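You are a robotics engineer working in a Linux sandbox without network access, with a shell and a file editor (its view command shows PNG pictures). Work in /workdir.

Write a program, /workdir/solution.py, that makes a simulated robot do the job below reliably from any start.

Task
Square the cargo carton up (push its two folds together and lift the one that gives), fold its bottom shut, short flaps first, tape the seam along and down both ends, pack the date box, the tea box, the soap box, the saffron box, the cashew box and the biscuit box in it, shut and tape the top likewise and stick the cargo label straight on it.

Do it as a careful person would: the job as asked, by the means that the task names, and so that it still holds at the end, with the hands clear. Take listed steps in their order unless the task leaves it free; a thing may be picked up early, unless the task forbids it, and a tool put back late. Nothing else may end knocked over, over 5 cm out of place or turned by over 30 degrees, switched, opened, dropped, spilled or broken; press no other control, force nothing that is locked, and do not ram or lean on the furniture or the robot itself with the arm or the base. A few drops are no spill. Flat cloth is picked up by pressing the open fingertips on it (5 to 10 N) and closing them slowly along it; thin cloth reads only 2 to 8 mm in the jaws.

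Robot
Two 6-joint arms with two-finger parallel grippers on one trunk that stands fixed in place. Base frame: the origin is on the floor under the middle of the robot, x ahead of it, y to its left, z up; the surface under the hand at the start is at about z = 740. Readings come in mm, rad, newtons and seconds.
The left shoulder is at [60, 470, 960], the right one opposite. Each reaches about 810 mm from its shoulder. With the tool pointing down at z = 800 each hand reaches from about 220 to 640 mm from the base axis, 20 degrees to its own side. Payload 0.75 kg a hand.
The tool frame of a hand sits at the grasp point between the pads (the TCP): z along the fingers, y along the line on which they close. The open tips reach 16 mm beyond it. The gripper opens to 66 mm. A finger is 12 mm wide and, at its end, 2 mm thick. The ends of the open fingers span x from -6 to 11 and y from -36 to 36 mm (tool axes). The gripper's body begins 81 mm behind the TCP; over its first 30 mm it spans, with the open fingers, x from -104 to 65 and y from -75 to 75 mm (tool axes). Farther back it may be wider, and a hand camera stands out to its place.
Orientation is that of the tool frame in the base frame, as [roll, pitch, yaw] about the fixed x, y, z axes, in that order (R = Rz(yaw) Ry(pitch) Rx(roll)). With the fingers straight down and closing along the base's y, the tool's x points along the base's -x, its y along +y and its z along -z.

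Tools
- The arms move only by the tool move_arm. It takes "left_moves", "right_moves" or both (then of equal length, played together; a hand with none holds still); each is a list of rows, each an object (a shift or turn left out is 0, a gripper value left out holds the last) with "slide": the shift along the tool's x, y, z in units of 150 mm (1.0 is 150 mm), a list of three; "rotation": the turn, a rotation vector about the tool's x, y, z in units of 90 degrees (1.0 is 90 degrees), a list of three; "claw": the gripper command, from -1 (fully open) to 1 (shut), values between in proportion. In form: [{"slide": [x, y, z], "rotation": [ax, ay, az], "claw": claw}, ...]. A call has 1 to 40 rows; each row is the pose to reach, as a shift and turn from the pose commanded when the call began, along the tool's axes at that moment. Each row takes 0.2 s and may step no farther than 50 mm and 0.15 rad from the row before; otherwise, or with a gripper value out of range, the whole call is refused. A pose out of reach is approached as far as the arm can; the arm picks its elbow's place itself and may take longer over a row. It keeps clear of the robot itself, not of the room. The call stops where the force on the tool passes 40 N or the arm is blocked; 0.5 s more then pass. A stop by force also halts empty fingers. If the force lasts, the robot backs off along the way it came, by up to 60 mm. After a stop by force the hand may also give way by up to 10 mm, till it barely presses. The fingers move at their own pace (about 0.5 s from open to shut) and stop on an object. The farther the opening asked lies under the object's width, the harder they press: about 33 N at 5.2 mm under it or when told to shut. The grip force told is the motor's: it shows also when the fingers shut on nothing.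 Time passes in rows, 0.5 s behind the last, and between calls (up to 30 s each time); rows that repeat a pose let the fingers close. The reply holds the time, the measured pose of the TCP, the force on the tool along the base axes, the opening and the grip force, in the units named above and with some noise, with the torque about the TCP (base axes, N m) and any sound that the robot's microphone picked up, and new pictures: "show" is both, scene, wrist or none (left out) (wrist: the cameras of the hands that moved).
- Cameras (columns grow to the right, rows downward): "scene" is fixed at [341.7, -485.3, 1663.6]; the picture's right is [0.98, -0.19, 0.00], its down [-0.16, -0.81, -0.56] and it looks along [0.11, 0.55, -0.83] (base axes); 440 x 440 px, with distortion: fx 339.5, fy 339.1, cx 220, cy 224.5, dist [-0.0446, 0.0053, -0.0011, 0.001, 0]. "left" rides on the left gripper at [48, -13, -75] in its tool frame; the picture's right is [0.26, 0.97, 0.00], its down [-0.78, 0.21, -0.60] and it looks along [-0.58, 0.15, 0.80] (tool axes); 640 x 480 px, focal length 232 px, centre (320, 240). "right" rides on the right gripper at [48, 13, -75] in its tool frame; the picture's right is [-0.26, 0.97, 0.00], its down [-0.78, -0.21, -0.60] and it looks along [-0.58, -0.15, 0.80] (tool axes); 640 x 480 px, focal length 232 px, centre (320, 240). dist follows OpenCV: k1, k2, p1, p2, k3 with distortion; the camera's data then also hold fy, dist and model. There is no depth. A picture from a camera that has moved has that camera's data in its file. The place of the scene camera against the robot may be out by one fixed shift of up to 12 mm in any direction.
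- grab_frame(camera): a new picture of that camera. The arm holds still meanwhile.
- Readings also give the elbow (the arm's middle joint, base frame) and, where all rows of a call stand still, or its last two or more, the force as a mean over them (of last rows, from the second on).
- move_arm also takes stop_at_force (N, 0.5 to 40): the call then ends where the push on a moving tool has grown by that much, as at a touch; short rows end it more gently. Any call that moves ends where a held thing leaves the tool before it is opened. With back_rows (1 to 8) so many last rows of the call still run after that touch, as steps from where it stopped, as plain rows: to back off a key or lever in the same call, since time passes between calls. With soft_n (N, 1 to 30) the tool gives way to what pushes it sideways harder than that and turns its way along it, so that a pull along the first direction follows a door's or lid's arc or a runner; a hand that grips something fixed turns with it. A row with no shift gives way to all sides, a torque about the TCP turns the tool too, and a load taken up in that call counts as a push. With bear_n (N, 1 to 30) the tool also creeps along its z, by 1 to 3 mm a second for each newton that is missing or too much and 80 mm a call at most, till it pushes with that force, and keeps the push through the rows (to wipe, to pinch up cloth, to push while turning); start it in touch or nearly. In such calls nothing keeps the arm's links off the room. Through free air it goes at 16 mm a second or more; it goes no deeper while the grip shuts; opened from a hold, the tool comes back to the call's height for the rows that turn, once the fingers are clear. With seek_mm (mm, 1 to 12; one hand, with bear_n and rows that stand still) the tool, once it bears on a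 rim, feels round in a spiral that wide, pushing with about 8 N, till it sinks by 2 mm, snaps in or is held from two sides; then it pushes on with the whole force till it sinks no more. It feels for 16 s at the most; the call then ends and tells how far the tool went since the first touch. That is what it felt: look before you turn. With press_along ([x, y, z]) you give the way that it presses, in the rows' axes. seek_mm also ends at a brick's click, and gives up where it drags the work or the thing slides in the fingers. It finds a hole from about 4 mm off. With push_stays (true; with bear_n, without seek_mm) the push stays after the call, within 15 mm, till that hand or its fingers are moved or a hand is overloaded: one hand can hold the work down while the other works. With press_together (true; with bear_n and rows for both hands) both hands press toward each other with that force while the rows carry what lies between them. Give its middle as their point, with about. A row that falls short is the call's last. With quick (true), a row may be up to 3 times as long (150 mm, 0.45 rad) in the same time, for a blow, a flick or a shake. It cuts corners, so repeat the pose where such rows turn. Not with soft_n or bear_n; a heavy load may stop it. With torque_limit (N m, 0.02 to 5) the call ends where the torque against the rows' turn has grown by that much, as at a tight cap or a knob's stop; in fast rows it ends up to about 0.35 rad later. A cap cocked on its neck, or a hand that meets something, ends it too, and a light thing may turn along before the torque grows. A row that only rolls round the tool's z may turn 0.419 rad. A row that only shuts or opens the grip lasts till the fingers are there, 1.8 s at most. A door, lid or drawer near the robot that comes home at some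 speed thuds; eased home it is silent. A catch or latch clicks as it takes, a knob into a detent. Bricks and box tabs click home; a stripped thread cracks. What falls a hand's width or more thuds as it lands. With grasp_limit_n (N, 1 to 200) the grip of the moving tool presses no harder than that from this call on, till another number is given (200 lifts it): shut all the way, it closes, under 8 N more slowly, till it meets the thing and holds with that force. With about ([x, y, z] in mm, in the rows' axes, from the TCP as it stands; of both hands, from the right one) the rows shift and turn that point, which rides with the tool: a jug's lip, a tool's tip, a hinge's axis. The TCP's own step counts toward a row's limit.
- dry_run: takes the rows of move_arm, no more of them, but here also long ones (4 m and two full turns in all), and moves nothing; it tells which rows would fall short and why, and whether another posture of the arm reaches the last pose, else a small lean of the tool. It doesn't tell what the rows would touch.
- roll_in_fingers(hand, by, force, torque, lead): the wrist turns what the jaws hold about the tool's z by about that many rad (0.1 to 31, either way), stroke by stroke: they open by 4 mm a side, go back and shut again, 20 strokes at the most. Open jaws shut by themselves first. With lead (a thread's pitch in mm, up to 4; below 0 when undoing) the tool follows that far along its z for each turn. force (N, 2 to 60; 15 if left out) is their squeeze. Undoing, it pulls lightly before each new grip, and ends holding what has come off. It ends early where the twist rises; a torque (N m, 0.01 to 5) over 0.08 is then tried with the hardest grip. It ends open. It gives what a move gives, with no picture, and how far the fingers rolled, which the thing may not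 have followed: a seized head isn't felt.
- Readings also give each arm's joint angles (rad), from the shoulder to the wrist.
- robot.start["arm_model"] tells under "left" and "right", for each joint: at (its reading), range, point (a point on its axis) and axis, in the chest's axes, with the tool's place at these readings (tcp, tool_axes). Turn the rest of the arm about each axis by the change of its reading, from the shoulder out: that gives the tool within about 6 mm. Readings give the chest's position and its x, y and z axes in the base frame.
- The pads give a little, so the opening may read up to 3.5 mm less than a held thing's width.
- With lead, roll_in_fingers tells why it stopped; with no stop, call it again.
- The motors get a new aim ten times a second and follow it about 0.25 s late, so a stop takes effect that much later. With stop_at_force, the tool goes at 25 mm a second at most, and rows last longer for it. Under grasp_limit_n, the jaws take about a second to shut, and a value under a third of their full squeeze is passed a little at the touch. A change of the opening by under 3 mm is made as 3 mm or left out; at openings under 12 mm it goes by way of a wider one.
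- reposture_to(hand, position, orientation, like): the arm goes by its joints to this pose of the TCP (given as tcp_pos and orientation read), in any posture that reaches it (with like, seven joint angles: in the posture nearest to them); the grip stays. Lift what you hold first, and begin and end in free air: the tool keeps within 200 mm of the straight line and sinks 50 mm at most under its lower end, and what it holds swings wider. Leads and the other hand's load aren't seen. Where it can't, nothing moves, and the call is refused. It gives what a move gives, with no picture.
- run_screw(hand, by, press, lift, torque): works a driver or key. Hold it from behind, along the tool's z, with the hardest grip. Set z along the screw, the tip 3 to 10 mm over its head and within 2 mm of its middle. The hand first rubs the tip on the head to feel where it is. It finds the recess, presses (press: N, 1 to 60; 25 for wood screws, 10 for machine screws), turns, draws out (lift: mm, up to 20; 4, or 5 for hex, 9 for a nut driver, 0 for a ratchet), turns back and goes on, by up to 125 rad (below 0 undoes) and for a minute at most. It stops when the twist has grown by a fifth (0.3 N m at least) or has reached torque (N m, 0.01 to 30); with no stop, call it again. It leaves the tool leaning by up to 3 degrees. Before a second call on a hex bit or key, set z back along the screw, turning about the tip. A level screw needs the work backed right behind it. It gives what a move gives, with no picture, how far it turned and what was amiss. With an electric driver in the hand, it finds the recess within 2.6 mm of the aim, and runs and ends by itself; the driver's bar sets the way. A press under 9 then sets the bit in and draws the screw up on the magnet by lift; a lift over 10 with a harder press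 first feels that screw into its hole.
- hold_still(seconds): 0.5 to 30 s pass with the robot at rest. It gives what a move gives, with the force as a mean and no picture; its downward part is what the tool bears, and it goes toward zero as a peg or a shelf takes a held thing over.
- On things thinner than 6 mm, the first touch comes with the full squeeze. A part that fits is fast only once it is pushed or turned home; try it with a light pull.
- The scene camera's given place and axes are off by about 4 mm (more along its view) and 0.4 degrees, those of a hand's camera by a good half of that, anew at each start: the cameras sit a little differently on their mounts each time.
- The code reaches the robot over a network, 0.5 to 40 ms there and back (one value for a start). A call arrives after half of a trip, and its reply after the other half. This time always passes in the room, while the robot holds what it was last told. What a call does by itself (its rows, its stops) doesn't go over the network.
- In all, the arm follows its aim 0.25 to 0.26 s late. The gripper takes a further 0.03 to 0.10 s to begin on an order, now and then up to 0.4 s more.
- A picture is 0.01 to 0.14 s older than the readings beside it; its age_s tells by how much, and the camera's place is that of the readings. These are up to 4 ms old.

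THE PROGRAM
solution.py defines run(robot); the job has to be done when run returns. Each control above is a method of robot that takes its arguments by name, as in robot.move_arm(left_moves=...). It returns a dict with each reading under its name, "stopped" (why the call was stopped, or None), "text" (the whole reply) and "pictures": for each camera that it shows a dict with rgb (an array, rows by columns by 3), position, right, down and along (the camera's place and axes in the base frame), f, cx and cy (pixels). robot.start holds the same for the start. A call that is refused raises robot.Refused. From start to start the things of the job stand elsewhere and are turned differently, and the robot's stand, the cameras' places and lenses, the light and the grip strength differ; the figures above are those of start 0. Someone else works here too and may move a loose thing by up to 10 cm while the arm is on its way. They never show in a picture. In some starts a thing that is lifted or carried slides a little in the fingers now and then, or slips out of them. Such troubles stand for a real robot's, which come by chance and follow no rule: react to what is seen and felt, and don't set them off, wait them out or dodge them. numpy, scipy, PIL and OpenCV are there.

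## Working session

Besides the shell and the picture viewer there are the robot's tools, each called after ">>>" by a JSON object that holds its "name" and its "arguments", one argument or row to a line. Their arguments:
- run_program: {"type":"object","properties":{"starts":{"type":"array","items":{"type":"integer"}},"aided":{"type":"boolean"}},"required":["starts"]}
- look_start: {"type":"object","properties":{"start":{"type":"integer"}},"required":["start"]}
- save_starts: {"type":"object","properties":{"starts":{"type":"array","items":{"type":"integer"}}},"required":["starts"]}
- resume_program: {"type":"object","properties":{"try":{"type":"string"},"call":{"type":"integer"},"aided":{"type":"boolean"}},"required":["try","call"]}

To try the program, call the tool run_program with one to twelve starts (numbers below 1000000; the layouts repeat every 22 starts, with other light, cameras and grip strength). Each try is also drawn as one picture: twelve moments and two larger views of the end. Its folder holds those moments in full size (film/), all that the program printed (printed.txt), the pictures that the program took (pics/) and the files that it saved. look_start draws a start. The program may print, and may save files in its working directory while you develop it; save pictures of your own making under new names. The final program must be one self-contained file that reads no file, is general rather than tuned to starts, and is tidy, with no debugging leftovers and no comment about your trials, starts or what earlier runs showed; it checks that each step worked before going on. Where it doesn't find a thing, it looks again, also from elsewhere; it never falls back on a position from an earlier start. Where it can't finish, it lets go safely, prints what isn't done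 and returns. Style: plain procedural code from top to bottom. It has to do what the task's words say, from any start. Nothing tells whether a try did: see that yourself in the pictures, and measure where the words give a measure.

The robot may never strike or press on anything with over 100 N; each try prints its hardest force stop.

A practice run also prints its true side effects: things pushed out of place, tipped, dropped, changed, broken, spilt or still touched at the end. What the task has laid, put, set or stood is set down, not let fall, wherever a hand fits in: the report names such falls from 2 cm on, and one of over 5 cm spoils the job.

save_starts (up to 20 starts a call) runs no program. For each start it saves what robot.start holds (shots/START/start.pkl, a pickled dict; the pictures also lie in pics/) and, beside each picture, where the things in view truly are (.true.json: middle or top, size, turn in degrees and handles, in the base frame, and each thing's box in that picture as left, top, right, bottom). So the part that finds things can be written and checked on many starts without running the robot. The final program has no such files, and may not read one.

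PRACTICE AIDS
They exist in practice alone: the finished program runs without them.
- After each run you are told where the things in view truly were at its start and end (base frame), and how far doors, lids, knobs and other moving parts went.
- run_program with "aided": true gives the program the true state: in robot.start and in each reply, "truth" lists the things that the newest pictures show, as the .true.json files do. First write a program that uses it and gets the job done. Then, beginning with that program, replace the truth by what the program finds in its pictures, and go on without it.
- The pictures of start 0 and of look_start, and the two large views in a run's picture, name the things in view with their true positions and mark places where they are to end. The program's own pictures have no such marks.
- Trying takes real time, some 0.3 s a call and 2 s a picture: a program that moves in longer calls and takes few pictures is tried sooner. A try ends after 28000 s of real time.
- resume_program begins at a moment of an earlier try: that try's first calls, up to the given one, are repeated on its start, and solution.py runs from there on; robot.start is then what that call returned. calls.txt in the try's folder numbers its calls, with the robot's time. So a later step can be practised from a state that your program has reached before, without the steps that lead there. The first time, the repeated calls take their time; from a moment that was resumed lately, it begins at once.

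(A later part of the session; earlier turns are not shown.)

```bash
cd /workdir; cat src/p1.py
```

```text
"""Sets up, packs, tapes and labels the cargo carton.

Lengths are in mm, angles in degrees, forces in N, all in the base frame unless said otherwise.
A pose is (point, axes, push): where the tool is to be and the force that it is to exert there.
A block is (middle, axes, half sizes); every thing is modelled as a list of blocks.
The carton's frame has x along the seam and z towards the flaps that are being worked on.
Its sides are numbered 0 (end at +x), 1 (long, at +y), 2 (end at -x) and 3 (long, at -y).
"""
import math

import cv2
import numpy as np
from scipy.optimize import least_squares
from scipy.spatial.transform import Rotation

HANDS = ('left', 'right')
TABLE = 740.0
UP = np.array([0.0, 0.0, 1.0])
NO_PUSH = np.zeros(3)

LINK = {}      # the robot and its last reply
ARM = {}       # for each hand: what it was told, where it is meant to be, what it carries
CAL = {'left': np.zeros(12), 'right': np.zeros(12), 'scene': np.zeros(6)}  # joint and camera offsets
CAST = {'left': (0, 0), 'right': (0, 0), 'scene': (0, 0)}                  # colour cast of each camera
ROOM = {}      # the blocks that the arms keep clear of, by name
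PLACE = {}     # x, y and heading of the loose things
CARTON = {}    # middle, axes, skew and flap angles of the carton
GUN = {}       # roller and axes of the tape gun in the right tool's frame


# ---------------------------------------------------------------- geometry

def sin(angle):
    return math.sin(math.radians(angle))


def cos(angle):
    return math.cos(math.radians(angle))


def atan2(y, x):
    return math.degrees(math.atan2(y, x))


def wrap(angle, period=360):
    return (angle + period / 2) % period - period / 2


def norm(v):
    return float(np.linalg.norm(v))


def unit(v):
    return np.asarray(v, float) / norm(v)


def rx(a):
    return np.array([[1, 0, 0], [0, cos(a), -sin(a)], [0, sin(a), cos(a)]])


def ry(a):
    return np.array([[cos(a), 0, sin(a)], [0, 1, 0], [-sin(a), 0, cos(a)]])


def rz(a):
    return np.array([[cos(a), -sin(a), 0], [sin(a), cos(a), 0], [0, 0, 1]])


def turn(vector):
    return Rotation.from_rotvec(np.radians(vector)).as_matrix()


def turn_of(axes):
    return np.degrees(Rotation.from_matrix(axes).as_rotvec())


def heading(axes):
    return atan2(axes[1, 0], axes[0, 0])


def frame(z, x):
    """Axes with this z, and with x as near to the given one as can be."""
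    z = unit(z)
    x = unit(x - z * np.dot(x, z))
    return np.column_stack([x, np.cross(z, x), z])


def tilted(azimuth, tilt, roll=0.0):
    """A tool that points down and by tilt towards the azimuth."""
    return rz(azimuth) @ ry(180 - tilt) @ rz(roll)


def at(point, axes, spot=(0, 0, 0), push=NO_PUSH):
    """The pose that puts a spot of the tool on a point."""
    return np.asarray(point, float) - axes @ np.asarray(spot, float), axes, np.asarray(push, float)


def moved(pose, shift):
    return pose[0] + shift, pose[1], NO_PUSH


def between(a, b, share):
    axes = a[1] @ turn(turn_of(a[1].T @ b[1]) * share)
    return a[0] + (b[0] - a[0]) * share, axes, a[2] + (b[2] - a[2]) * share


def steps_between(a, b, step, swing):
    return max(1, math.ceil(max(norm(b[0] - a[0]) / step, norm(turn_of(a[1].T @ b[1])) / swing, norm(b[2] - a[2]) / 2)))


def block(middle, axes, half):
    return np.asarray(middle, float), axes, np.asarray(half, float)


def placed(blocks, place):
    """Blocks given round a point of the table, put at (x, y, heading)."""
    axes = rz(place[2])
    return [(axes @ c + [place[0], place[1], TABLE], axes @ R, half) for c, R, half in blocks]


def distances(points, blocks):
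    """How far each point is from the nearest block; below zero inside."""
    c, R, half = (np.array(x) for x in zip(*blocks))
    d = np.abs(np.einsum('nbi,bij->nbj', points[:, None] - c, R)) - half
    return (np.linalg.norm(np.maximum(d, 0), axis=2) + np.minimum(d.max(2), 0)).min(1)


def need(condition, trouble):
    if not condition:
        raise RuntimeError(trouble)


# ---------------------------------------------------------------- the arms' kinematics

MIRROR = {'left': -1.0, 'right': 1.0}
SHOULDER = {'left': np.array([60.0, 470, 960]), 'right': np.array([60.0, -470, 960])}
UPPER_ARM, FOREARM, HAND = np.array([59.55, 0, 300]), 300.0, 199.7
LIMITS = np.array([[-174, 174], [-103, 69], [12, 177], [-174, 174], [-104, 125], [-174, 174]])
JOINT_COST = np.array([1.5, 1.5, 1.2, 0.5, 0.7, 0.3])


def chain(hand, q):
    """Elbow, wrist, tool point and tool axes."""
    s = MIRROR[hand]
    elbow = SHOULDER[hand] + rz(s * q[0]) @ ry(q[1]) @ UPPER_ARM
    fore = rz(s * q[0]) @ ry(q[1] + q[2])
    wrist = elbow + fore[:, 2] * FOREARM
    axes = fore @ rz(s * q[3]) @ ry(q[4]) @ rz(s * q[5])
    return elbow, wrist, wrist + axes[:, 2] * HAND, axes


def forward(hand, q):
    return chain(hand, q)[2:] + (NO_PUSH,)


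def postures(hand, pose):
    """All joint angles that reach a pose."""
    s, upper = MIRROR[hand], norm(UPPER_ARM)
    w = pose[0] - pose[1][:, 2] * HAND - SHOULDER[hand]
    c = (w @ w - upper ** 2 - FOREARM ** 2) / (2 * upper * FOREARM)
    if abs(c) > 1:
        return []
    bend, crank = math.degrees(math.acos(c)), atan2(UPPER_ARM[0], UPPER_ARM[2])
    q0 = s * atan2(w[1], w[0])
    q1 = atan2(math.hypot(w[0], w[1]), w[2]) - atan2(FOREARM * sin(bend), upper + FOREARM * c) - crank
    q2 = bend + crank
    M = (rz(s * q0) @ ry(q1 + q2)).T @ pose[1]
    both = [np.array([q0, q1, q2, s * atan2(f * M[1, 2], f * M[0, 2]), f * atan2(math.hypot(M[0, 2], M[1, 2]), M[2, 2]),
                      s * atan2(f * M[2, 1], -f * M[2, 0])]) for f in (1, -1)]
    return [q for q in both if np.all(q >= LIMITS[:, 0]) and np.all(q <= LIMITS[:, 1])]


def follow(hand, q, poses):
    """The joint angles along the poses, going on from q; None if the arm cannot follow."""
    run = []
    for pose in poses:
        options = [pose[3]] if len(pose) > 3 else postures(hand, pose)
        options = [o for o in options if np.abs(o - q).max() < 80]
        if not options:
            return None
        q = min(options, key=lambda o: np.abs(o - q).sum())
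        run.append(q)
    return np.array(run)


def strain(run):
    """How far a run of joint angles gets into the straight wrist, the straight elbow or the joints' ends."""
    near_end = np.maximum(LIMITS[:, 0] + 10 - run, run - LIMITS[:, 1] + 10).max()
    return max(0, near_end) + max(0, 16 - np.abs(run[:, 4]).min()) + max(0, 28 - run[:, 2].min())


def best_run(hand, poses):
    """Cost and joint angles of the easiest way to follow the poses."""
    best = (np.inf, None)
    for q in postures(hand, poses[0]):
        run = follow(hand, q, poses)
        if run is not None:
            now = ARM[hand]['q']
            cost = np.abs(q - now) @ JOINT_COST / 60 + (q[4] * now[4] < 0) + 2 * strain(run)
            best = min(best, (cost, run), key=lambda x: x[0])
    return best


def jacobian(hand, q):
    s = MIRROR[hand]
    elbow, wrist, point, axes = chain(hand, q)
    waist = rz(s * q[0])
    fore = waist @ ry(q[1] + q[2])
    ways = [s * UP, waist[:, 1], waist[:, 1], s * fore[:, 2], (fore @ rz(s * q[3]))[:, 1], s * axes[:, 2]]
    pivots = [SHOULDER[hand], SHOULDER[hand], elbow, wrist, wrist, wrist]
    return np.column_stack([np.r_[np.cross(a, point - o) / 1000, a] for a, o in zip(ways, pivots)])


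def corrected(hand, q, point, axes, offsets):
    """Where something on the hand truly is, given where the motors put it and the joints' offsets."""
    read, true = forward(hand, q), forward(hand, q + offsets[:6])
    change = true[1] @ read[1].T
    return true[0] + change @ (point - read[0]), change @ axes


# ---------------------------------------------------------------- moving the soft arms

STIFFNESS = np.radians([90, 250, 220, 70, 70, 30])          # N m per degree
SAG = np.array([0, 0.117, 0.127, 0.57, 0.32, 0.3])          # degrees per N m of the arm's own weight
RUB = np.array([0.28, 0.12, 0.13, 0.11, 0.145, 0.28])       # degrees lost to friction
RUB_LOADED = np.array([0.03, 0.062, 0.068, 0.14, 0.05, 0])  # more of that per N m


def joints(hand):
    return np.degrees(np.delete(np.array(LINK['reply'][hand + '_joint angles'], float), 2))


def read_pose(hand):
    reply = LINK['reply']
    return at(reply[hand + '_tcp_pos'], Rotation.from_euler('xyz', reply[hand + '_orientation']).as_matrix())


def pose_of(hand):
    return at(*corrected(hand, joints(hand), *read_pose(hand)[:2], CAL[hand]))


def aim_of(hand):
    return ARM[hand]['aim']


def gap_of(hand):
    return LINK['reply'][hand + '_finger_gap']


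def resync(hand):
    """Take the measured pose as the commanded one, as the robot does after a stop."""
    ARM[hand].update(sent=read_pose(hand), aim=pose_of(hand), q=joints(hand) + CAL[hand][:6], asked=joints(hand),
                     way=np.zeros(6), lost=True, anchored=False)


def own_weight(hand, q, J):
    elbow, wrist, point, axes = chain(hand, q)
    torque = np.zeros(6)
    for where, mass, n in ((elbow, 0.92, 2), (wrist, 0.84, 3), (wrist + axes @ [-7, 0, 100], 0.9, 6)):
        weight = -9.81 * mass * UP
        torque[:n] += (J.T @ np.r_[weight, np.cross((where - point) / 1000, weight)])[:n]
    return torque


def motor_pose(hand, q, pose):
    """The command that gets the tool to a pose in spite of offsets, sag, load and friction."""
    arm, J = ARM[hand], jacobian(hand, q)
    lift = arm['weight'] * UP
    effort = J.T @ np.r_[pose[2] + lift, np.cross(pose[1] @ arm['lever'] / 1000, lift)]
    weight = own_weight(hand, q, J)
    asked = q - CAL[hand][:6] + effort / STIFFNESS - SAG * weight
    arm.update(way=np.clip(arm['way'] + (asked - arm['asked']) / 0.17, -1, 1), asked=asked, q=q, aim=pose[:3])
    return forward(hand, asked + arm['way'] * (RUB + RUB_LOADED * np.abs(weight - 0.7 * effort)))


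def anchor(hand):
    """After a move through free air, put the miss down to the commanded pose."""
    arm = ARM[hand]
    if arm['anchored']:
        return
    gain = 1.0 if arm['lost'] else 0.65
    read, meant = read_pose(hand), forward(hand, arm['q'] - CAL[hand][:6])
    arm.update(sent=at(arm['sent'][0] + gain * (read[0] - meant[0]), turn(gain * turn_of(read[1] @ meant[1].T)) @ arm['sent'][1]),
               asked=arm['asked'] + gain * (joints(hand) + CAL[hand][:6] - arm['q']), lost=False, anchored=True)


def row_for(hand, pose, gap):
    point, axes = ARM[hand]['sent'][:2]
    row = {'slide': list(axes.T @ (pose[0] - point) / 150), 'rotation': list(turn_of(axes.T @ pose[1]) / 90)}
    if gap is not None:
        row['claw'] = float(np.clip(1 - gap / 33, -1, 1))
    return row


def play(paths, gaps=None, free=False, **options):
    """Send the hands along equally long lists of poses. Returns False if the robot cut the move short."""
    count = len(next(iter(paths.values())))
    gaps = {hand: gap if isinstance(gap, list) else [gap] * count for hand, gap in {**dict.fromkeys(paths), **(gaps or {})}.items()}
    runs = {hand: follow(hand, ARM[hand]['q'], path) for hand, path in paths.items()}
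    need(all(run is not None for run in runs.values()), 'a pose is out of reach')
    rows, last = [], {hand: ARM[hand]['sent'] for hand in paths}
    for i in range(count):
        goal = {hand: motor_pose(hand, runs[hand][i], paths[hand][i]) for hand in paths}
        n = max(steps_between(last[hand], goal[hand], 49, 8.4) for hand in paths)
        rows += [(i, {hand: between(last[hand], goal[hand], (k + 1) / n) for hand in paths}) for k in range(n)]
        last = goal
    for first in range(0, len(rows), 40):
        part = rows[first:first + 40]
        moves = {hand + '_moves': [row_for(hand, row[hand], gaps[hand][i]) for i, row in part] for hand in paths}
        reply = LINK['reply'] = LINK['robot'].move_arm(**moves, **options)
        for hand in paths:
            ARM[hand].update(sent=part[-1][1][hand], anchored=False)
        if reply['stopped'] or 'out of reach' in reply['text']:
            for hand in paths:
                resync(hand)
            if 'left the tool' not in (reply['stopped'] or '') or any(len(ARM[hand]['held']) for hand in paths):
                return False
            i = part[int(reply['stopped'].split('row ')[1].split()[0]) - 1][0]
            return play({hand: paths[hand][i:] for hand in paths}, {hand: gaps[hand][i:] for hand in paths}, free, **options)
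    if free:
        for hand in paths:
            anchor(hand)
    return True


def glide_both(stations, gaps=None, step=12, free=False):
    """Move in straight lines; the hands pass each station, a dict of poses, together."""
    now = {hand: aim_of(hand) for hand in stations[0]}
    paths = {hand: [] for hand in now}
    for station in stations:
        n = max(steps_between(now[hand], station[hand], step, 5.7) for hand in now)
        for hand in now:
            paths[hand] += [between(now[hand], station[hand], (k + 1) / n) for k in range(n)]
        now = station
    return play(paths, gaps, free)


def glide(hand, *poses, gap=None, step=12, free=False):
    return glide_both([{hand: pose} for pose in poses], {hand: gap}, step, free)


def grip(hand, gap, **options):
    return play({hand: [aim_of(hand)] * 4}, {hand: gap}, **options)


def wait(seconds):
    LINK['reply'] = LINK['robot'].hold_still(seconds=seconds)


def settle(*hands):
    """Trim out what is left of the miss of hands that are in free air."""
    for _ in range(2):
        off = [hand for hand in hands if norm(pose_of(hand)[0] - aim_of(hand)[0]) > 2
               or norm(turn_of(pose_of(hand)[1].T @ aim_of(hand)[1])) > 0.6]
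        if not off:
            return
        for hand in off:
            anchor(hand)
        play({hand: [aim_of(hand)] for hand in off}, free=True)


def carry(hand, balls=(), weight=0.0, lever=(0, 0, 0)):
    """Note what a hand holds: balls (x, y, z, radius) round it and its weight, in the tool's frame."""
    ARM[hand].update(held=np.array(balls, float).reshape(-1, 4), weight=weight, lever=np.array(lever, float))


# ---------------------------------------------------------------- routes clear of the room

GRIPPER = [(0, y, -95, 23) for y in (-58, -29, 0, 29, 58)] + [(-68, 0, -102, 26), (-95, 0, -108, 28), (0, 0, -130, 34),
                                                              (0, 0, -165, 34), (0, 0, -200, 36)]
FINGER = [(2, 1, 11, 6), (2, 3, -4, 9), (1, 5, -22, 13), (8, 9, -44, 14), (-7, 9, -44, 14), (13, 12, -66, 16), (-13, 12, -66, 16)]
BEAM = [block((-15, 0, 808), np.eye(3), (200, 700, 25))] + [block(SHOULDER[hand] - 70 * UP, np.eye(3), (60, 60, 70)) for hand in HANDS]


def balls_of(hand, q, gap):
    """Middles and radii of balls that cover the forearm, the hand and what it holds."""
    elbow, wrist, point, axes = chain(hand, q)
    fingers = [(x, s * (gap / 2 + y), z, r) for s in (-1, 1) for x, y, z, r in FINGER]
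    tool = np.vstack([GRIPPER, (52, 13 * MIRROR[hand], -84, 21), fingers, ARM[hand]['held']])
    forearm = elbow + np.outer(np.linspace(0, 0.88, 8), wrist - elbow)
    return np.vstack([point + tool[:, :3] @ axes.T, forearm]), np.r_[tool[:, 3], np.full(8, 38.0)]


def room_for(hand, q, gap, without=()):
    """The least distance from the arm to the room, its own stand and (unless left out) the other arm."""
    middles, radii = balls_of(hand, q, gap)
    blocks = BEAM + [b for name, thing in ROOM.items() if name not in without for b in thing]
    least = (distances(middles, blocks) - radii).min()
    other = HANDS[hand == 'left']
    if other not in without:
        others, sizes = balls_of(other, ARM[other]['q'], gap_of(other))
        least = min(least, (np.linalg.norm(middles[:, None] - others, axis=2) - radii[:, None] - sizes).min() - 10)
    return least


def joint_line(hand, q0, q1):
    """Poses along a straight line in the joints; the wrist is turned before or after it passes straight."""
    stops = [q0, q1]
    b0, b1 = q0[4] - CAL[hand][4], q1[4] - CAL[hand][4]
    if b0 * b1 < 0:
        a, b = (q0 + (q1 - q0) * np.clip((b0 - np.sign(b0) * e) / (b0 - b1), 0, 1) for e in (10, -10))
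        before, after = max(abs(b0) - 10, 1e-6), max(abs(b1) - 10, 1e-6)
        a[[3, 5]] = b[[3, 5]] = (q0 + (q1 - q0) * before / (before + after))[[3, 5]]
        straight, e = (a + b) / 2, np.sign(b0) * 3.5 * np.eye(6)[4]
        straight[4] = CAL[hand][4]
        stops = [q0, a, straight + e, straight - e, b, q1]
    path = []
    for a, b in zip(stops, stops[1:]):
        poses = [forward(hand, q) for q in np.linspace(a, b, 7)]
        length = max(max(norm(v[0] - u[0]) / 32, norm(turn_of(u[1].T @ v[1])) / 6.3) for u, v in zip(poses, poses[1:]))
        n = max(1, math.ceil(max(6 * length, np.abs(b - a).max() / 11)))
        path += [forward(hand, q) + (q,) for q in np.linspace(a, b, n + 1)[1:]]
    return path


def route(hand, goal, gap):
    """A short path to the joint angles that keeps 30 mm from everything, or as much as its ends allow."""
    start, dice = ARM[hand]['q'], np.random.default_rng(0)
    ends = [(q, room_for(hand, q, gap) - 3) for q in (start, goal)]
    best = (np.inf, None, 0)
    for attempt in range(400):
        spread = min(0.15 + attempt / 150, 1.0)
        shares = ((0.5,), (0.15, 0.85), (0.1,), (0.9,))[attempt % 4] if attempt else ()
        vias = [start + (goal - start) * f + spread * dice.normal([0, -23, 0, 0, 0, 0], [23, 17, 23, 34, 29, 29]) for f in shares]
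        if vias and strain(np.array(vias)) > 0:
            continue
        stops = [start] + vias + [goal]
        path = [pose for a, b in zip(stops, stops[1:]) for pose in joint_line(hand, a, b)]
        short = 0
        for pose in path:
            wanted = min([30] + [room + 0.9 * np.abs(pose[3] - q) @ JOINT_COST for q, room in ends])
            short = max(short, wanted - room_for(hand, pose[3], gap))
            if 10 * short + len(path) >= best[0]:
                break
        else:
            best = (10 * short + len(path), path, short)
        if best[2] == 0 and (attempt == 0 or attempt > 30):
            break
    need(best[2] < 28, 'the %s arm has no free way' % hand)
    return best[1]


def travel(hand, *poses, gap=None):
    """Go through free air to the first pose, in a posture from which the others can be followed."""
    run = best_run(hand, poses)[1]
    need(run is not None, 'a pose is out of the %s arm\'s reach' % hand)
    for _ in range(3):
        if play({hand: route(hand, run[0], max(gap or 0, gap_of(hand)))}, {hand: gap}, free=True):
            return True
        if 'left the tool' in (LINK['reply']['stopped'] or ''):
            return False
    need(norm(pose_of(hand)[0] - poses[0][0]) < 25, 'the %s arm is held up' % hand)
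    return True


def park(hand):
    travel(hand, at((300, -430 * MIRROR[hand], 1030), tilted(0, 0)))
```

```bash
cd /workdir; cat src/p2.py src/p3.py
```

```text
# ---------------------------------------------------------------- pictures

# hue, its tolerance, least and most saturation, from the logarithms of red / green and green / blue
COLOURS = {'table': (147, 28, 0.1, 0.4), 'card': (61, 19, 0.19, 0.64), 'tape': (61, 13, 0.6, 1.4), 'brown': (58, 20, 0.19, 1.4),
           'red': (8, 14, 0.5, 9), 'date': (42, 12, 0.33, 1.1), 'tea': (140, 18, 0.45, 9), 'soap': (-17, 15, 0.2, 0.7),
           'saffron': (8, 14, 0.5, 9), 'cashew': (82, 10, 0.6, 9), 'biscuit': (-132, 20, 0.38, 9)}


def ramp(x, zero, one):
    return np.clip((x - zero) / (one - zero), 0, 1)


def view_of(name, picture):
    """A picture with its camera's data and its hue and saturation, freed of the cast that the table shows."""
    soft = cv2.GaussianBlur(picture['rgb'].astype(np.float32), (0, 0), 0.7) + 6
    rg, gb, light = np.log(soft[..., 0] / soft[..., 1]), np.log(soft[..., 1] / soft[..., 2]), soft.max(2) - 6
    table = (rg < -0.08) & (rg > -0.4) & (gb > -0.05) & (gb < 0.3) & (light > 60)
    if table.sum() > 6000:
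        CAST[name] = (np.median(rg[table]) + 0.2, np.median(gb[table]) - 0.13)
        light = light * 130 / np.clip(np.percentile(light[table], 75), 90, 190)
    rg, gb = rg - CAST[name][0], gb - CAST[name][1]
    return {'name': name, 'soft': soft, 'light': light, 'hue': np.degrees(np.arctan2(gb, rg)), 'sat': np.hypot(rg, gb),
            'eye': np.array(picture['position'], float), 'axes': np.column_stack([picture['right'], picture['down'], picture['along']]),
            'focus': np.array([picture['f'], picture.get('fy', picture['f'])]), 'centre': np.array([picture['cx'], picture['cy']]) - 0.5,
            'lens': np.array(picture.get('dist', np.zeros(5)), float), 'q': joints(name) if name in HANDS else None}


def shoot(*names):
    return [view_of(name, LINK['robot'].grab_frame(camera=name)['pictures'][name]) for name in names]


def colour(view, name):
    """How much each pixel is of a colour, from 0 to 1."""
    if name not in view:
        sat, light = view['sat'], view['light']
        if name == 'white':
            view[name] = ramp(sat, 0.15, 0.09) * ramp(light, 95, 135)
        elif name == 'dark':
            view[name] = ramp(sat, 0.2, 0.13) * ramp(light, 105, 85)
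        else:
            hue, tolerance, least, most = COLOURS[name]
            view[name] = (ramp(np.abs(wrap(view['hue'] - hue)), tolerance + 4, tolerance - 4) * ramp(light, 15, 30)
                          * ramp(sat, 0.85 * least, 1.15 * least) * ramp(sat, 1.1 * most, 0.9 * most))
    return view[name]


def paint(view, names):
    return np.minimum(sum(colour(view, name) for name in names), 1).astype(np.float32)


def camera(view, cal=None):
    """The true place and axes of a view's camera."""
    offsets = (cal or CAL)[view['name']]
    eye, axes = view['eye'], view['axes']
    if view['name'] in HANDS:
        eye, axes = corrected(view['name'], view['q'], eye, axes, offsets)
    return eye + axes @ offsets[-6:-3], axes @ turn(offsets[-3:])


def project(view, points, cam=None):
    eye, axes = cam or camera(view)
    c = (points - eye) @ axes
    depth = np.maximum(c[..., 2], 1e-3)
    x, y = c[..., 0] / depth, c[..., 1] / depth
    k1, k2, p1, p2, k3 = view['lens']
    r = np.minimum(x * x + y * y, 2.0)
    grow = 1 + r * (k1 + r * (k2 + r * k3))
    if k1:
        x, y = x * grow + 2 * p1 * x * y + p2 * (r + 2 * x * x), y * grow + p1 * (r + 2 * y * y) + 2 * p2 * x * y
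    return np.where(c[..., 2:] > 15, np.stack([x, y], -1) * view['focus'] + view['centre'], -1e4)


def sample(image, pixels):
    """The image at these pixels, zero outside it."""
    flat = np.clip(pixels, -1e4, 1e4).astype(np.float32).reshape(-1, 2)
    padded = np.vstack([flat, np.zeros((256 - len(flat) % 256, 2), np.float32)]).reshape(-1, 256, 2)
    values = cv2.remap(image.astype(np.float32, copy=False), padded[..., 0], padded[..., 1], cv2.INTER_LINEAR)
    return values.reshape((-1,) + image.shape[2:])[:len(flat)].reshape(pixels.shape[:-1] + image.shape[2:])


def look(hand, eye, target, across=(0, 0, 0)):
    """Take a picture of target from eye, or near it, aiming just past the fingers; its rows run along across."""
    mount, past_fingers = (48, 13 * MIRROR[hand], -75), frame((-0.12, 0, 1), (1, 0, 0))
    for nearer, higher in ((0, 0), (0, 40), (50, 0), (50, 60), (110, 60), (110, 130)):
        spot = eye + nearer * unit(SHOULDER[hand] - eye) + higher * UP
        poses = [at(spot, frame(target - spot, (1, 0.01, 0)) @ rz(roll) @ past_fingers.T, mount) for roll in range(0, 360, 15)]
        options = [best_run(hand, [pose]) + (pose,) for pose in poses]
        for _, run, pose in sorted(options, key=lambda x: x[0] + 6 * norm(np.cross(x[2][1][:, 1], across))):
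            if run is not None and strain(run) == 0 and room_for(hand, run[0], 66) > 22:
                travel(hand, pose, gap=None if len(ARM[hand]['held']) else 66)
                return shoot(hand)
    return []


# ---------------------------------------------------------------- fitting models to pictures

def on_blocks(blocks, marks, shift=0):
    """The points of marks: rows of block number, place in the block, way along its edge, way outwards."""
    c, R, half = (np.array(x)[marks[:, 0].astype(int)] for x in zip(*blocks))
    return c + np.einsum('nij,nj->ni', R, marks[:, 1:4] * half + shift)


def covered(blocks, eye, points, within=np.inf):
    """Whether a block lies on the ray from eye through each point, within so many times the point's distance."""
    hit = np.zeros(len(points), bool)
    for c, R, half in blocks:
        start, way = (eye - c) @ R, (points - eye) @ R + 1e-9
        a, b = (-half - start) / way, (half - start) / way
        enter, leave = np.minimum(a, b).max(1), np.maximum(a, b).min(1)
        hit |= (enter < leave) & (enter > 0) & (enter < within)
    return hit


def outline(blocks, eye, spacing):
    """Marks on the outline of the blocks as seen from eye."""
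    marks = []
    for number, (c, R, half) in enumerate(blocks):
        seen_from = (eye - c) @ R
        for k in np.flatnonzero(half >= 4):
            i, j = (k + 1) % 3, (k + 2) % 3
            for si, sj in ((1, 1), (1, -1), (-1, 1), (-1, -1)):
                if (si * seen_from[i] > half[i]) != (sj * seen_from[j] > half[j]):
                    n = max(2, int(2 * half[k] / spacing))
                    edge = np.zeros((n, 10))
                    edge[:, [0, 1 + i, 1 + j, 4 + k, 7 + i, 7 + j]] = number, si, sj, 1, si, sj
                    edge[:, 1 + k] = (2 * np.arange(n) + 1) / n - 1
                    marks.append(edge)
    marks = np.vstack(marks)
    return marks[~covered(blocks, eye, on_blocks(blocks, marks, marks[:, 7:] * 2.5))]


def outline_pixels(view, cam, blocks, spacing):
    """The outline's marks, their pixels and the outward directions there."""
    marks = outline(blocks, cam[0], spacing)
    pixels, along, out = (project(view, on_blocks(blocks, marks, shift), cam) for shift in (0, marks[:, 4:7], marks[:, 7:]))
    normals = (along - pixels)[:, ::-1] * [1, -1]
    normals *= np.sign(((out - pixels) * normals).sum(1))[:, None] / (np.linalg.norm(normals, axis=1, keepdims=True) + 1e-9)
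    return marks, pixels, normals


def find_edges(view, cam, blocks, masks, reach, spacing):
    """For each mark of the outline, the nearest change from the inside to the outside colour within reach."""
    marks, pixels, normals = outline_pixels(view, cam, blocks, spacing)
    offsets = np.arange(-reach - 5, reach + 5.1)
    inner, outer = (sample(mask, pixels[:, None] + offsets[:, None] * normals[:, None]) for mask in masks)
    n = len(offsets) - 10
    score = np.minimum(sum(inner[:, k:k + n] for k in (1, 2, 3)), sum(outer[:, k:k + n] for k in (7, 8, 9))) / 3
    best = np.argmax(score - 0.15 * np.abs(offsets[5:-5]) / reach, 1)
    found = score[np.arange(len(best)), best] > 0.7
    marks, normals, pixels = marks[found], normals[found], (pixels + normals * offsets[5 + best][:, None])[found]
    fine = np.arange(-4.5, 4.6, 0.5)
    shades = sample(view['soft'], pixels[:, None] + fine[:, None] * normals[:, None])
    change = np.maximum(np.einsum('nkc,nc->nk', np.diff(shades, axis=1), shades[:, -3:].mean(1) - shades[:, :3].mean(1)), 0) ** 3
    return marks, normals, pixels + normals * ((change @ (fine[1:] - 0.25)) / (change.sum(1) + 1e-9))[:, None]


def fit(views, model, guess, doubt, masks, reaches, spacing=8.0, cameras=None):
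    """The values near guess for which the blocks of model(values) have the outline that the views show."""
    guess, doubt = np.array(guess, float), np.array(doubt, float)
    fixed = [camera(view) for view in views]
    cameras = cameras or (lambda values: fixed)
    sides = [masks(view) for view in views]
    change = np.zeros(len(guess))
    for reach in reaches:
        values = guess + change * doubt
        edges = [find_edges(view, cam, model(values), side, reach, spacing) for view, cam, side in zip(views, cameras(values), sides)]

        def misses(trial):
            blocks = model(guess + trial * doubt)
            miss = np.concatenate([((project(view, on_blocks(blocks, marks), cam) - pixels) * normals).sum(1)
                                   for view, cam, (marks, normals, pixels) in zip(views, cameras(guess + trial * doubt), edges)])
            return np.r_[np.sign(miss) * np.sqrt(np.log1p((miss / (0.15 * reach + 0.3)) ** 2)) / 2, trial]

        change = least_squares(misses, change, max_nfev=12).x
    return guess + change * doubt


def agreement(views, blocks, masks, spacing=8.0):
    """The share of the outline that the views bear out, of all that they show of it."""
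    right = wrong = 0
    for view in views:
        inside, outside = masks(view)
        marks, pixels, normals = outline_pixels(view, camera(view), blocks, spacing)
        inner, outer = pixels - 3.5 * normals, pixels + 3.5 * normals
        right += np.minimum(sample(inside, inner), sample(outside, outer)).sum()
        wrong += np.maximum(sample(outside - colour(view, 'dark'), inner), sample(inside, outer)).sum()
    return right / (right + wrong + 4)


def search(views, blocks, shade, headings, centre=(520, 0), radius=(380, 760)):
    """The place (x, y, heading) on the table at which the blocks lie most on, and least beside, the shade."""
    extent = max(norm(c[:2]) + norm((np.abs(R) @ half)[:2]) for c, R, half in blocks)
    cell = 4.0 if extent < 120 else 7.0
    low = min(c[2] - np.abs(R[2]) @ half for c, R, half in blocks)
    high = max(c[2] + np.abs(R[2]) @ half for c, R, half in blocks)
    margin = math.ceil((extent + 20) / cell)

    def grid(middle, cells, z):
        x, y = np.meshgrid(*(m + cell * np.arange(-n, n + 1) for m, n in zip(middle, cells)), indexing='ij')
        return np.stack([x, y, np.full_like(x, z)], -1)

    heights = np.linspace(low + 1, high - 1, 1 + min(3, int((high - low) / 15)))[::-1]
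    cells = [int(r / cell) + margin for r in radius]
    plans = []
    for z in heights:
        pixels = [project(view, grid(centre, cells, TABLE + z)) for view in views]
        seen = sum(sample(1 - 0.9 * colour(view, 'dark'), p) for view, p in zip(views, pixels))
        plans.append((sum(sample(shade(view), p) for view, p in zip(views, pixels)) / (seen + 0.3)).astype(np.float32))
    best = (-np.inf, None)
    for angle in headings:
        away = np.array([distances(grid((0, 0), (margin, margin), z).reshape(-1, 3) @ rz(angle), blocks) for z in heights])
        on, beside = away < cell / 2, (away > cell) & (away < 20)
        kernels = (on / on.sum() - 0.5 * beside / beside.sum()).reshape(-1, 2 * margin + 1, 2 * margin + 1).astype(np.float32)
        score = sum(cv2.filter2D(plan, -1, kernel) for plan, kernel in zip(plans, kernels))[margin:-margin, margin:-margin]
        spot = np.unravel_index(np.argmax(score), score.shape)
        if score[spot] > best[0]:
            best = (score[spot], np.r_[centre + cell * (np.array(spot) + margin - cells), angle])
    return best[1]


# ---------------------------------------------------------------- the things

BOXES = {'date': (100, 55, 36), 'tea': (90, 52, 40), 'soap': (85, 52, 30),
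         'saffron': (60, 45, 22), 'cashew': (85, 50, 38), 'biscuit': (95, 48, 35)}
LABEL_HEIGHT = 75.0
LABEL = [block((0, 0, LABEL_HEIGHT), np.eye(3), (57, 38, 0.2))]
FEEDER = [block((26, 0, 37), np.eye(3), (60, 60, 38))]
LEAFLET = [block((66, 0, 133), ry(26.5), (0.5, 210, 148))]
HUB, ROLLER = np.array([125, 26.4, 0]), np.array([230.4, -35, 0])  # from the middle of the gun's handle
HANDLE = [block((0, 0, 0), np.eye(3), (65, 9.5, 15.5))]
ROLL = [block(HUB, rz(a), (53.5, 7, 25)) for a in range(0, 180, 15)]
HUB_FACE = [block(HUB + 24 * UP, rz(a), (37.7, 5, 1)) for a in range(0, 180, 15)]
NOSE = [block((205, -22, 0), rz(-25), (38, 16, 29))]
GUN_HEIGHT = 29.0
LYING = np.array([[0.0, 0, -1], [1, 0, 0], [0, -1, 0]])  # the carton's axes while its bottom faces the robot
FLAT_SKEW = 88.0


def side_of(skew, k):
    """Side k of the carton in its own frame: middle, outward way, half length and half height."""
    s = 1 if k < 2 else -1
    if k % 2:
        out, middle = np.array([0.0, s, 0]), s * 85 * np.array([sin(skew), cos(skew), 0])
    else:
        out, middle = s * np.array([cos(skew), -sin(skew), 0]), np.array([s * 120.0, 0, 0])
    return middle + 1.75 * out, out, (85, 120)[k % 2], (46.8, 50.8)[k % 2]


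def carton_blocks(middle, axes, skew, upper=(0, 0, 0, 0), lower=(0, 0, 0, 0)):
    """Walls and flaps; a flap is at 0 degrees in line with its wall and at 90 when shut."""
    blocks = []
    for k in range(4):
        wall, out, length, height = side_of(skew, k)
        along = np.array([-out[1], out[0], 0])
        blocks.append(block(middle + axes @ wall, axes @ np.column_stack([out, along, UP]), (1.75, length, height)))
        for s, angle in ((1, upper[k]), (-1, lower[k])):
            way, face = s * cos(angle) * UP - sin(angle) * out, s * sin(angle) * UP + cos(angle) * out
            flap = wall + s * height * UP + 43 * way + 1.75 * (face - out)
            blocks.append(block(middle + axes @ flap, axes @ np.column_stack([s * face, along, way]), (1.75, length - 2, 43)))
    return blocks


def lying(x, y, angle, skew):
    """Middle, axes and skew of the carton when it lies on the long wall whose middle is at x, y."""
    axes = rz(angle) @ LYING
    return np.array([x, y, TABLE + 1.75]) - axes @ side_of(skew, 1)[0], axes, skew


def box_blocks(size):
    return [block((0, 0, size[2] / 2), np.eye(3), np.array(size) / 2)]


def flat_blocks(skew):
    return [(c - TABLE * UP, R, half) for c, R, half in carton_blocks(*lying(0, 0, 0, skew))]


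def gun_blocks(parts):
    return [(c + GUN_HEIGHT * UP, R, half) for c, R, half in parts]


def on_table(view):
    """Masks for the inside and outside of anything coloured that stands on the table."""
    return 1 - paint(view, ('table', 'dark')), colour(view, 'table')


def card_on_table(view):
    return colour(view, 'brown'), colour(view, 'table')


def card_in_room(view):
    return colour(view, 'brown'), paint(view, ('table', 'white'))


def gun_on_table(view):
    return paint(view, ('red', 'tape')), colour(view, 'table')


def red_on_rest(view):
    return colour(view, 'red'), 1 - colour(view, 'red')


def white_on_rest(view):
    return colour(view, 'white'), 1 - colour(view, 'white')


def white_on_table(view):
    return colour(view, 'white'), colour(view, 'table')


def share_of(views, colours, points):
    """The share of these points that the views show in the colours, of those that no arm hides."""
    pixels = [project(view, points) for view in views]
    return (sum(sample(paint(view, colours), p).sum() for view, p in zip(views, pixels))
            / (sum(sample(1 - colour(view, 'dark'), p).sum() for view, p in zip(views, pixels)) + 0.1 * len(points)))


def points_of(blocks, heights=(-1, 0, 1), count=5):
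    grid = np.array([(x, y, z) for x in np.linspace(-1, 1, count) for y in np.linspace(-1, 1, count) for z in heights])
    return np.vstack([c + (grid * half) @ R.T for c, R, half in blocks])


def find(views, blocks, colours, masks, headings, near=None):
    """Place of a thing and how well the views bear it out: looked for at near first, then all over the table."""
    def shade(view):
        return paint(view, colours) - masks(view)[1]

    best = (-1.0, None)
    for area in ((near[:2], (24, 24)), (near[:2], (130, 130)), ()) if near is not None else ((),):
        place = search(views, blocks, shade, headings, *area)
        place = fit(views, lambda values: placed(blocks, values), place, (10, 10, 10), masks, (10, 5, 3), 5.0)
        found = placed(blocks, place)
        score = agreement(views, found, masks, 5.0) * min(1, share_of(views, colours, points_of(found[:1], (1,), 14)) / 0.14)
        best = max(best, (score, place), key=lambda x: x[0])
        if score > 0.7:
            break
    return best


# ---------------------------------------------------------------- finding the things

# for each thing: what the pictures show of it, its colours, its masks and the headings that it can have
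THINGS = {name: (box_blocks(size), (name,), on_table, range(0, 180, 10)) for name, size in BOXES.items()}
THINGS['gun'] = (gun_blocks(HANDLE + ROLL), ('red', 'tape'), gun_on_table, range(0, 360, 10))
THINGS['label'] = (LABEL, ('white',), white_on_rest, range(-60, 61, 10))
THINGS['leaflet'] = (LEAFLET, ('white',), white_on_table, range(-40, 41, 5))
THINGS['carton'] = (flat_blocks(FLAT_SKEW), ('brown',), card_on_table, range(-50, 51, 3))
UNSEEN_PARTS = {'gun': gun_blocks(NOSE), 'label': FEEDER}
STANCES = [(81, 3, 128, -67, 40, -98), (72, -4, 130, -58, 29, -105), (28, -10, 143, 85, 27, -39), (-36, -31, 149, 56, 89, 14),
           (31, -15, 147, 88, 26, 90), (-3, 34, 83, 58, 91, 129), (79, 29, 87, -48, 61, 64), (68, 10, 117, -54, 37, 63)]
HAND_DOUBT = [2, 1.5, 1.5, 4, 4, 4, 1.5, 1.5, 1.5, 0.2, 0.2, 0.2]
SCENE_DOUBT = [7, 7, 7, 0.3, 0.3, 0.3]


def beside(place, x, y, z):
    """A point given from a place on the table."""
    return np.array([place[0], place[1], TABLE]) + rz(place[2]) @ [x, y, z]


def note_place(name, place):
    PLACE[name] = np.array(place[:3], float)
    ROOM[name] = placed(THINGS[name][0] + UNSEEN_PARTS.get(name, []), place)


def note_carton(**news):
    CARTON.update(news)
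    ROOM['carton'] = carton_blocks(**CARTON)


def calibrate():
    """Work out the offsets of joints and cameras from views of the flat carton."""
    def offsets(values):
        return {'left': values[3:15], 'right': values[15:27], 'scene': values[27:]}

    blocks, _, masks, _ = THINGS['carton']
    for hand in HANDS[::-1]:
        park(hand)
    for _ in range(3):
        views = shoot('scene')
        place = find(views, *THINGS['carton'])[1]
        for hand in HANDS:
            for stance in STANCES:
                play({hand: route(hand, np.array(stance, float), 66)}, {hand: 66}, free=True)
                views += shoot(hand)
            park(hand)
        if norm(find(shoot('scene'), *THINGS['carton'], place)[1] - place) > 4:
            continue
        values = fit(views, lambda v: placed(blocks, v), np.r_[place, np.zeros(30)], [30, 30, 6] + 2 * HAND_DOUBT + SCENE_DOUBT,
                     masks, (60, 40, 25, 10, 4, 3), 12.0, lambda v: [camera(view, offsets(v)) for view in views])
        CAL.update(offsets(values))
        for hand in HANDS:
            resync(hand)
        if all(agreement([view for view in views if view['name'] == name], placed(blocks, values), masks) > 0.75 for name in CAL):
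            note_place('carton', values)
            return
    need(False, 'the views of the flat carton do not agree')


def sweep(hand, variant=0):
    """Views of the hand's half of the table."""
    views = []
    for x in (320, 560):
        spot = np.array([x, -MIRROR[hand] * (400, 240, 520)[variant], TABLE])
        views += look(hand, spot + [(320 - x) / 2, 0, 340], spot + [50, 0, 0], (0, 1, 0))
    return views


def look_at(hand, name, place):
    """A near view of a thing from above."""
    spot = np.mean([c for c, _, _ in placed(THINGS[name][0][:2], place)], 0)
    towards = (SHOULDER[hand] - spot) * [0.2, 0.2, 0]
    return look(hand, spot + towards + (260 if name == 'gun' else 210) * UP, spot, rz(place[2])[:, 0])


def locate(name, hand, views=()):
    """Find a thing in the views, or else in new ones from nearer and from elsewhere. Tells how far it was off."""
    known = PLACE.get(name)
    score, place = find(views, *THINGS[name], known) if views else (0, known)
    for attempt in range(6):
        if score > 0.55:
            break
        views = (sweep(hand, attempt // 2) if attempt % 2 else look_at(hand, name, place)) + shoot('scene')
        score, place = find(views, *THINGS[name], known if attempt % 2 else place)
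    need(score > 0.55, 'the %s is nowhere to be seen' % name)
    if known is not None:
        place[2] = known[2] + wrap(place[2] - known[2], 180 if name in BOXES else 360)
    note_place(name, place)
    return np.inf if known is None else norm(place - known)


def survey():
    for hand in HANDS:
        ARM[hand] = {}
        carry(hand)
        resync(hand)
    ROOM['table'] = [block((700, 0, TABLE - 20), np.eye(3), (500, 900, 20))]
    ROOM['unseen'] = [block((700, 0, TABLE), np.eye(3), (500, 900, 80)), block((900, 0, TABLE), np.eye(3), (240, 340, 270))]
    calibrate()
    views = sweep('left') + sweep('right') + shoot('scene')
    score, place = find(views, *THINGS['leaflet'])
    if score > 0.35:
        note_place('leaflet', place)
    for name in ('gun', 'label'):
        locate(name, 'right', views)
    park('right')
    for name in BOXES:
        locate(name, 'left', views)
    del ROOM['unseen']


def see_carton(lies=False):
    """Bring the carton's place, skew and flaps up to date; if it is not where it should be, search for it."""
    old = dict(CARTON)

    def state(values):
        if lies:
            return dict(old, **dict(zip(('middle', 'axes', 'skew'), lying(*values[:4]))))
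        return dict(old, middle=np.r_[values[:2], old['middle'][2]], axes=rz(values[2]), skew=values[3], upper=values[4:])

    def model(values):
        return carton_blocks(**state(values))

    guess = np.r_[PLACE['carton'], old['skew']] if lies else np.r_[old['middle'][:2], heading(old['axes']), old['skew'], old['upper']]
    doubt = [20, 20, 6, 20 if lies else 6] + [8] * (len(guess) - 4)
    views = shoot('scene', *HANDS)
    for attempt in range(4):
        start = guess.copy()
        if attempt:
            shape = [(c - TABLE * UP, R, half) for c, R, half in model(np.r_[0, 0, 0, guess[3:]])]
            start[:3] = search(views, shape, lambda view: colour(view, 'brown') - colour(view, 'table'),
                               guess[2] + np.arange(-48, 49, 6), guess[:2], (160, 160))
        values = fit(views, model, start, doubt, card_in_room, (20, 10, 5, 3))
        if agreement(views, model(values), card_in_room) > 0.72:
            PLACE['carton'] = values[:3]
            note_carton(**state(values))
            return
        if attempt:
            for hand in HANDS:
                if not len(ARM[hand]['held']) and not norm(aim_of(hand)[2]):
                    views += look(hand, old['middle'] + [-60 * attempt, -200 * MIRROR[hand], 280], old['middle'])
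    need(False, 'the carton is not to be seen as it should be')


def lack_of_room(hand, poses, gap, without=(), wanted=12):
    """How badly the poses suit an arm: zero if it follows them at ease and keeps clear of the room."""
    run = best_run(hand, poses)[1]
    if run is None:
        return 1000.0
    return strain(run) + sum(max(0, wanted - room_for(hand, q, gap, without + HANDS)) for q in run)


def crowding(blocks, wanted=15):
    """By how much these blocks of the carton come too near to the other things."""
    others = BEAM + [b for name, thing in ROOM.items() if name not in ('carton', 'table') for b in thing]
    return max(0, wanted - min(distances(points_of(blocks, (-1, 1), 3), others).min(), distances(points_of(others, (-1, 1), 3), blocks).min()))
```

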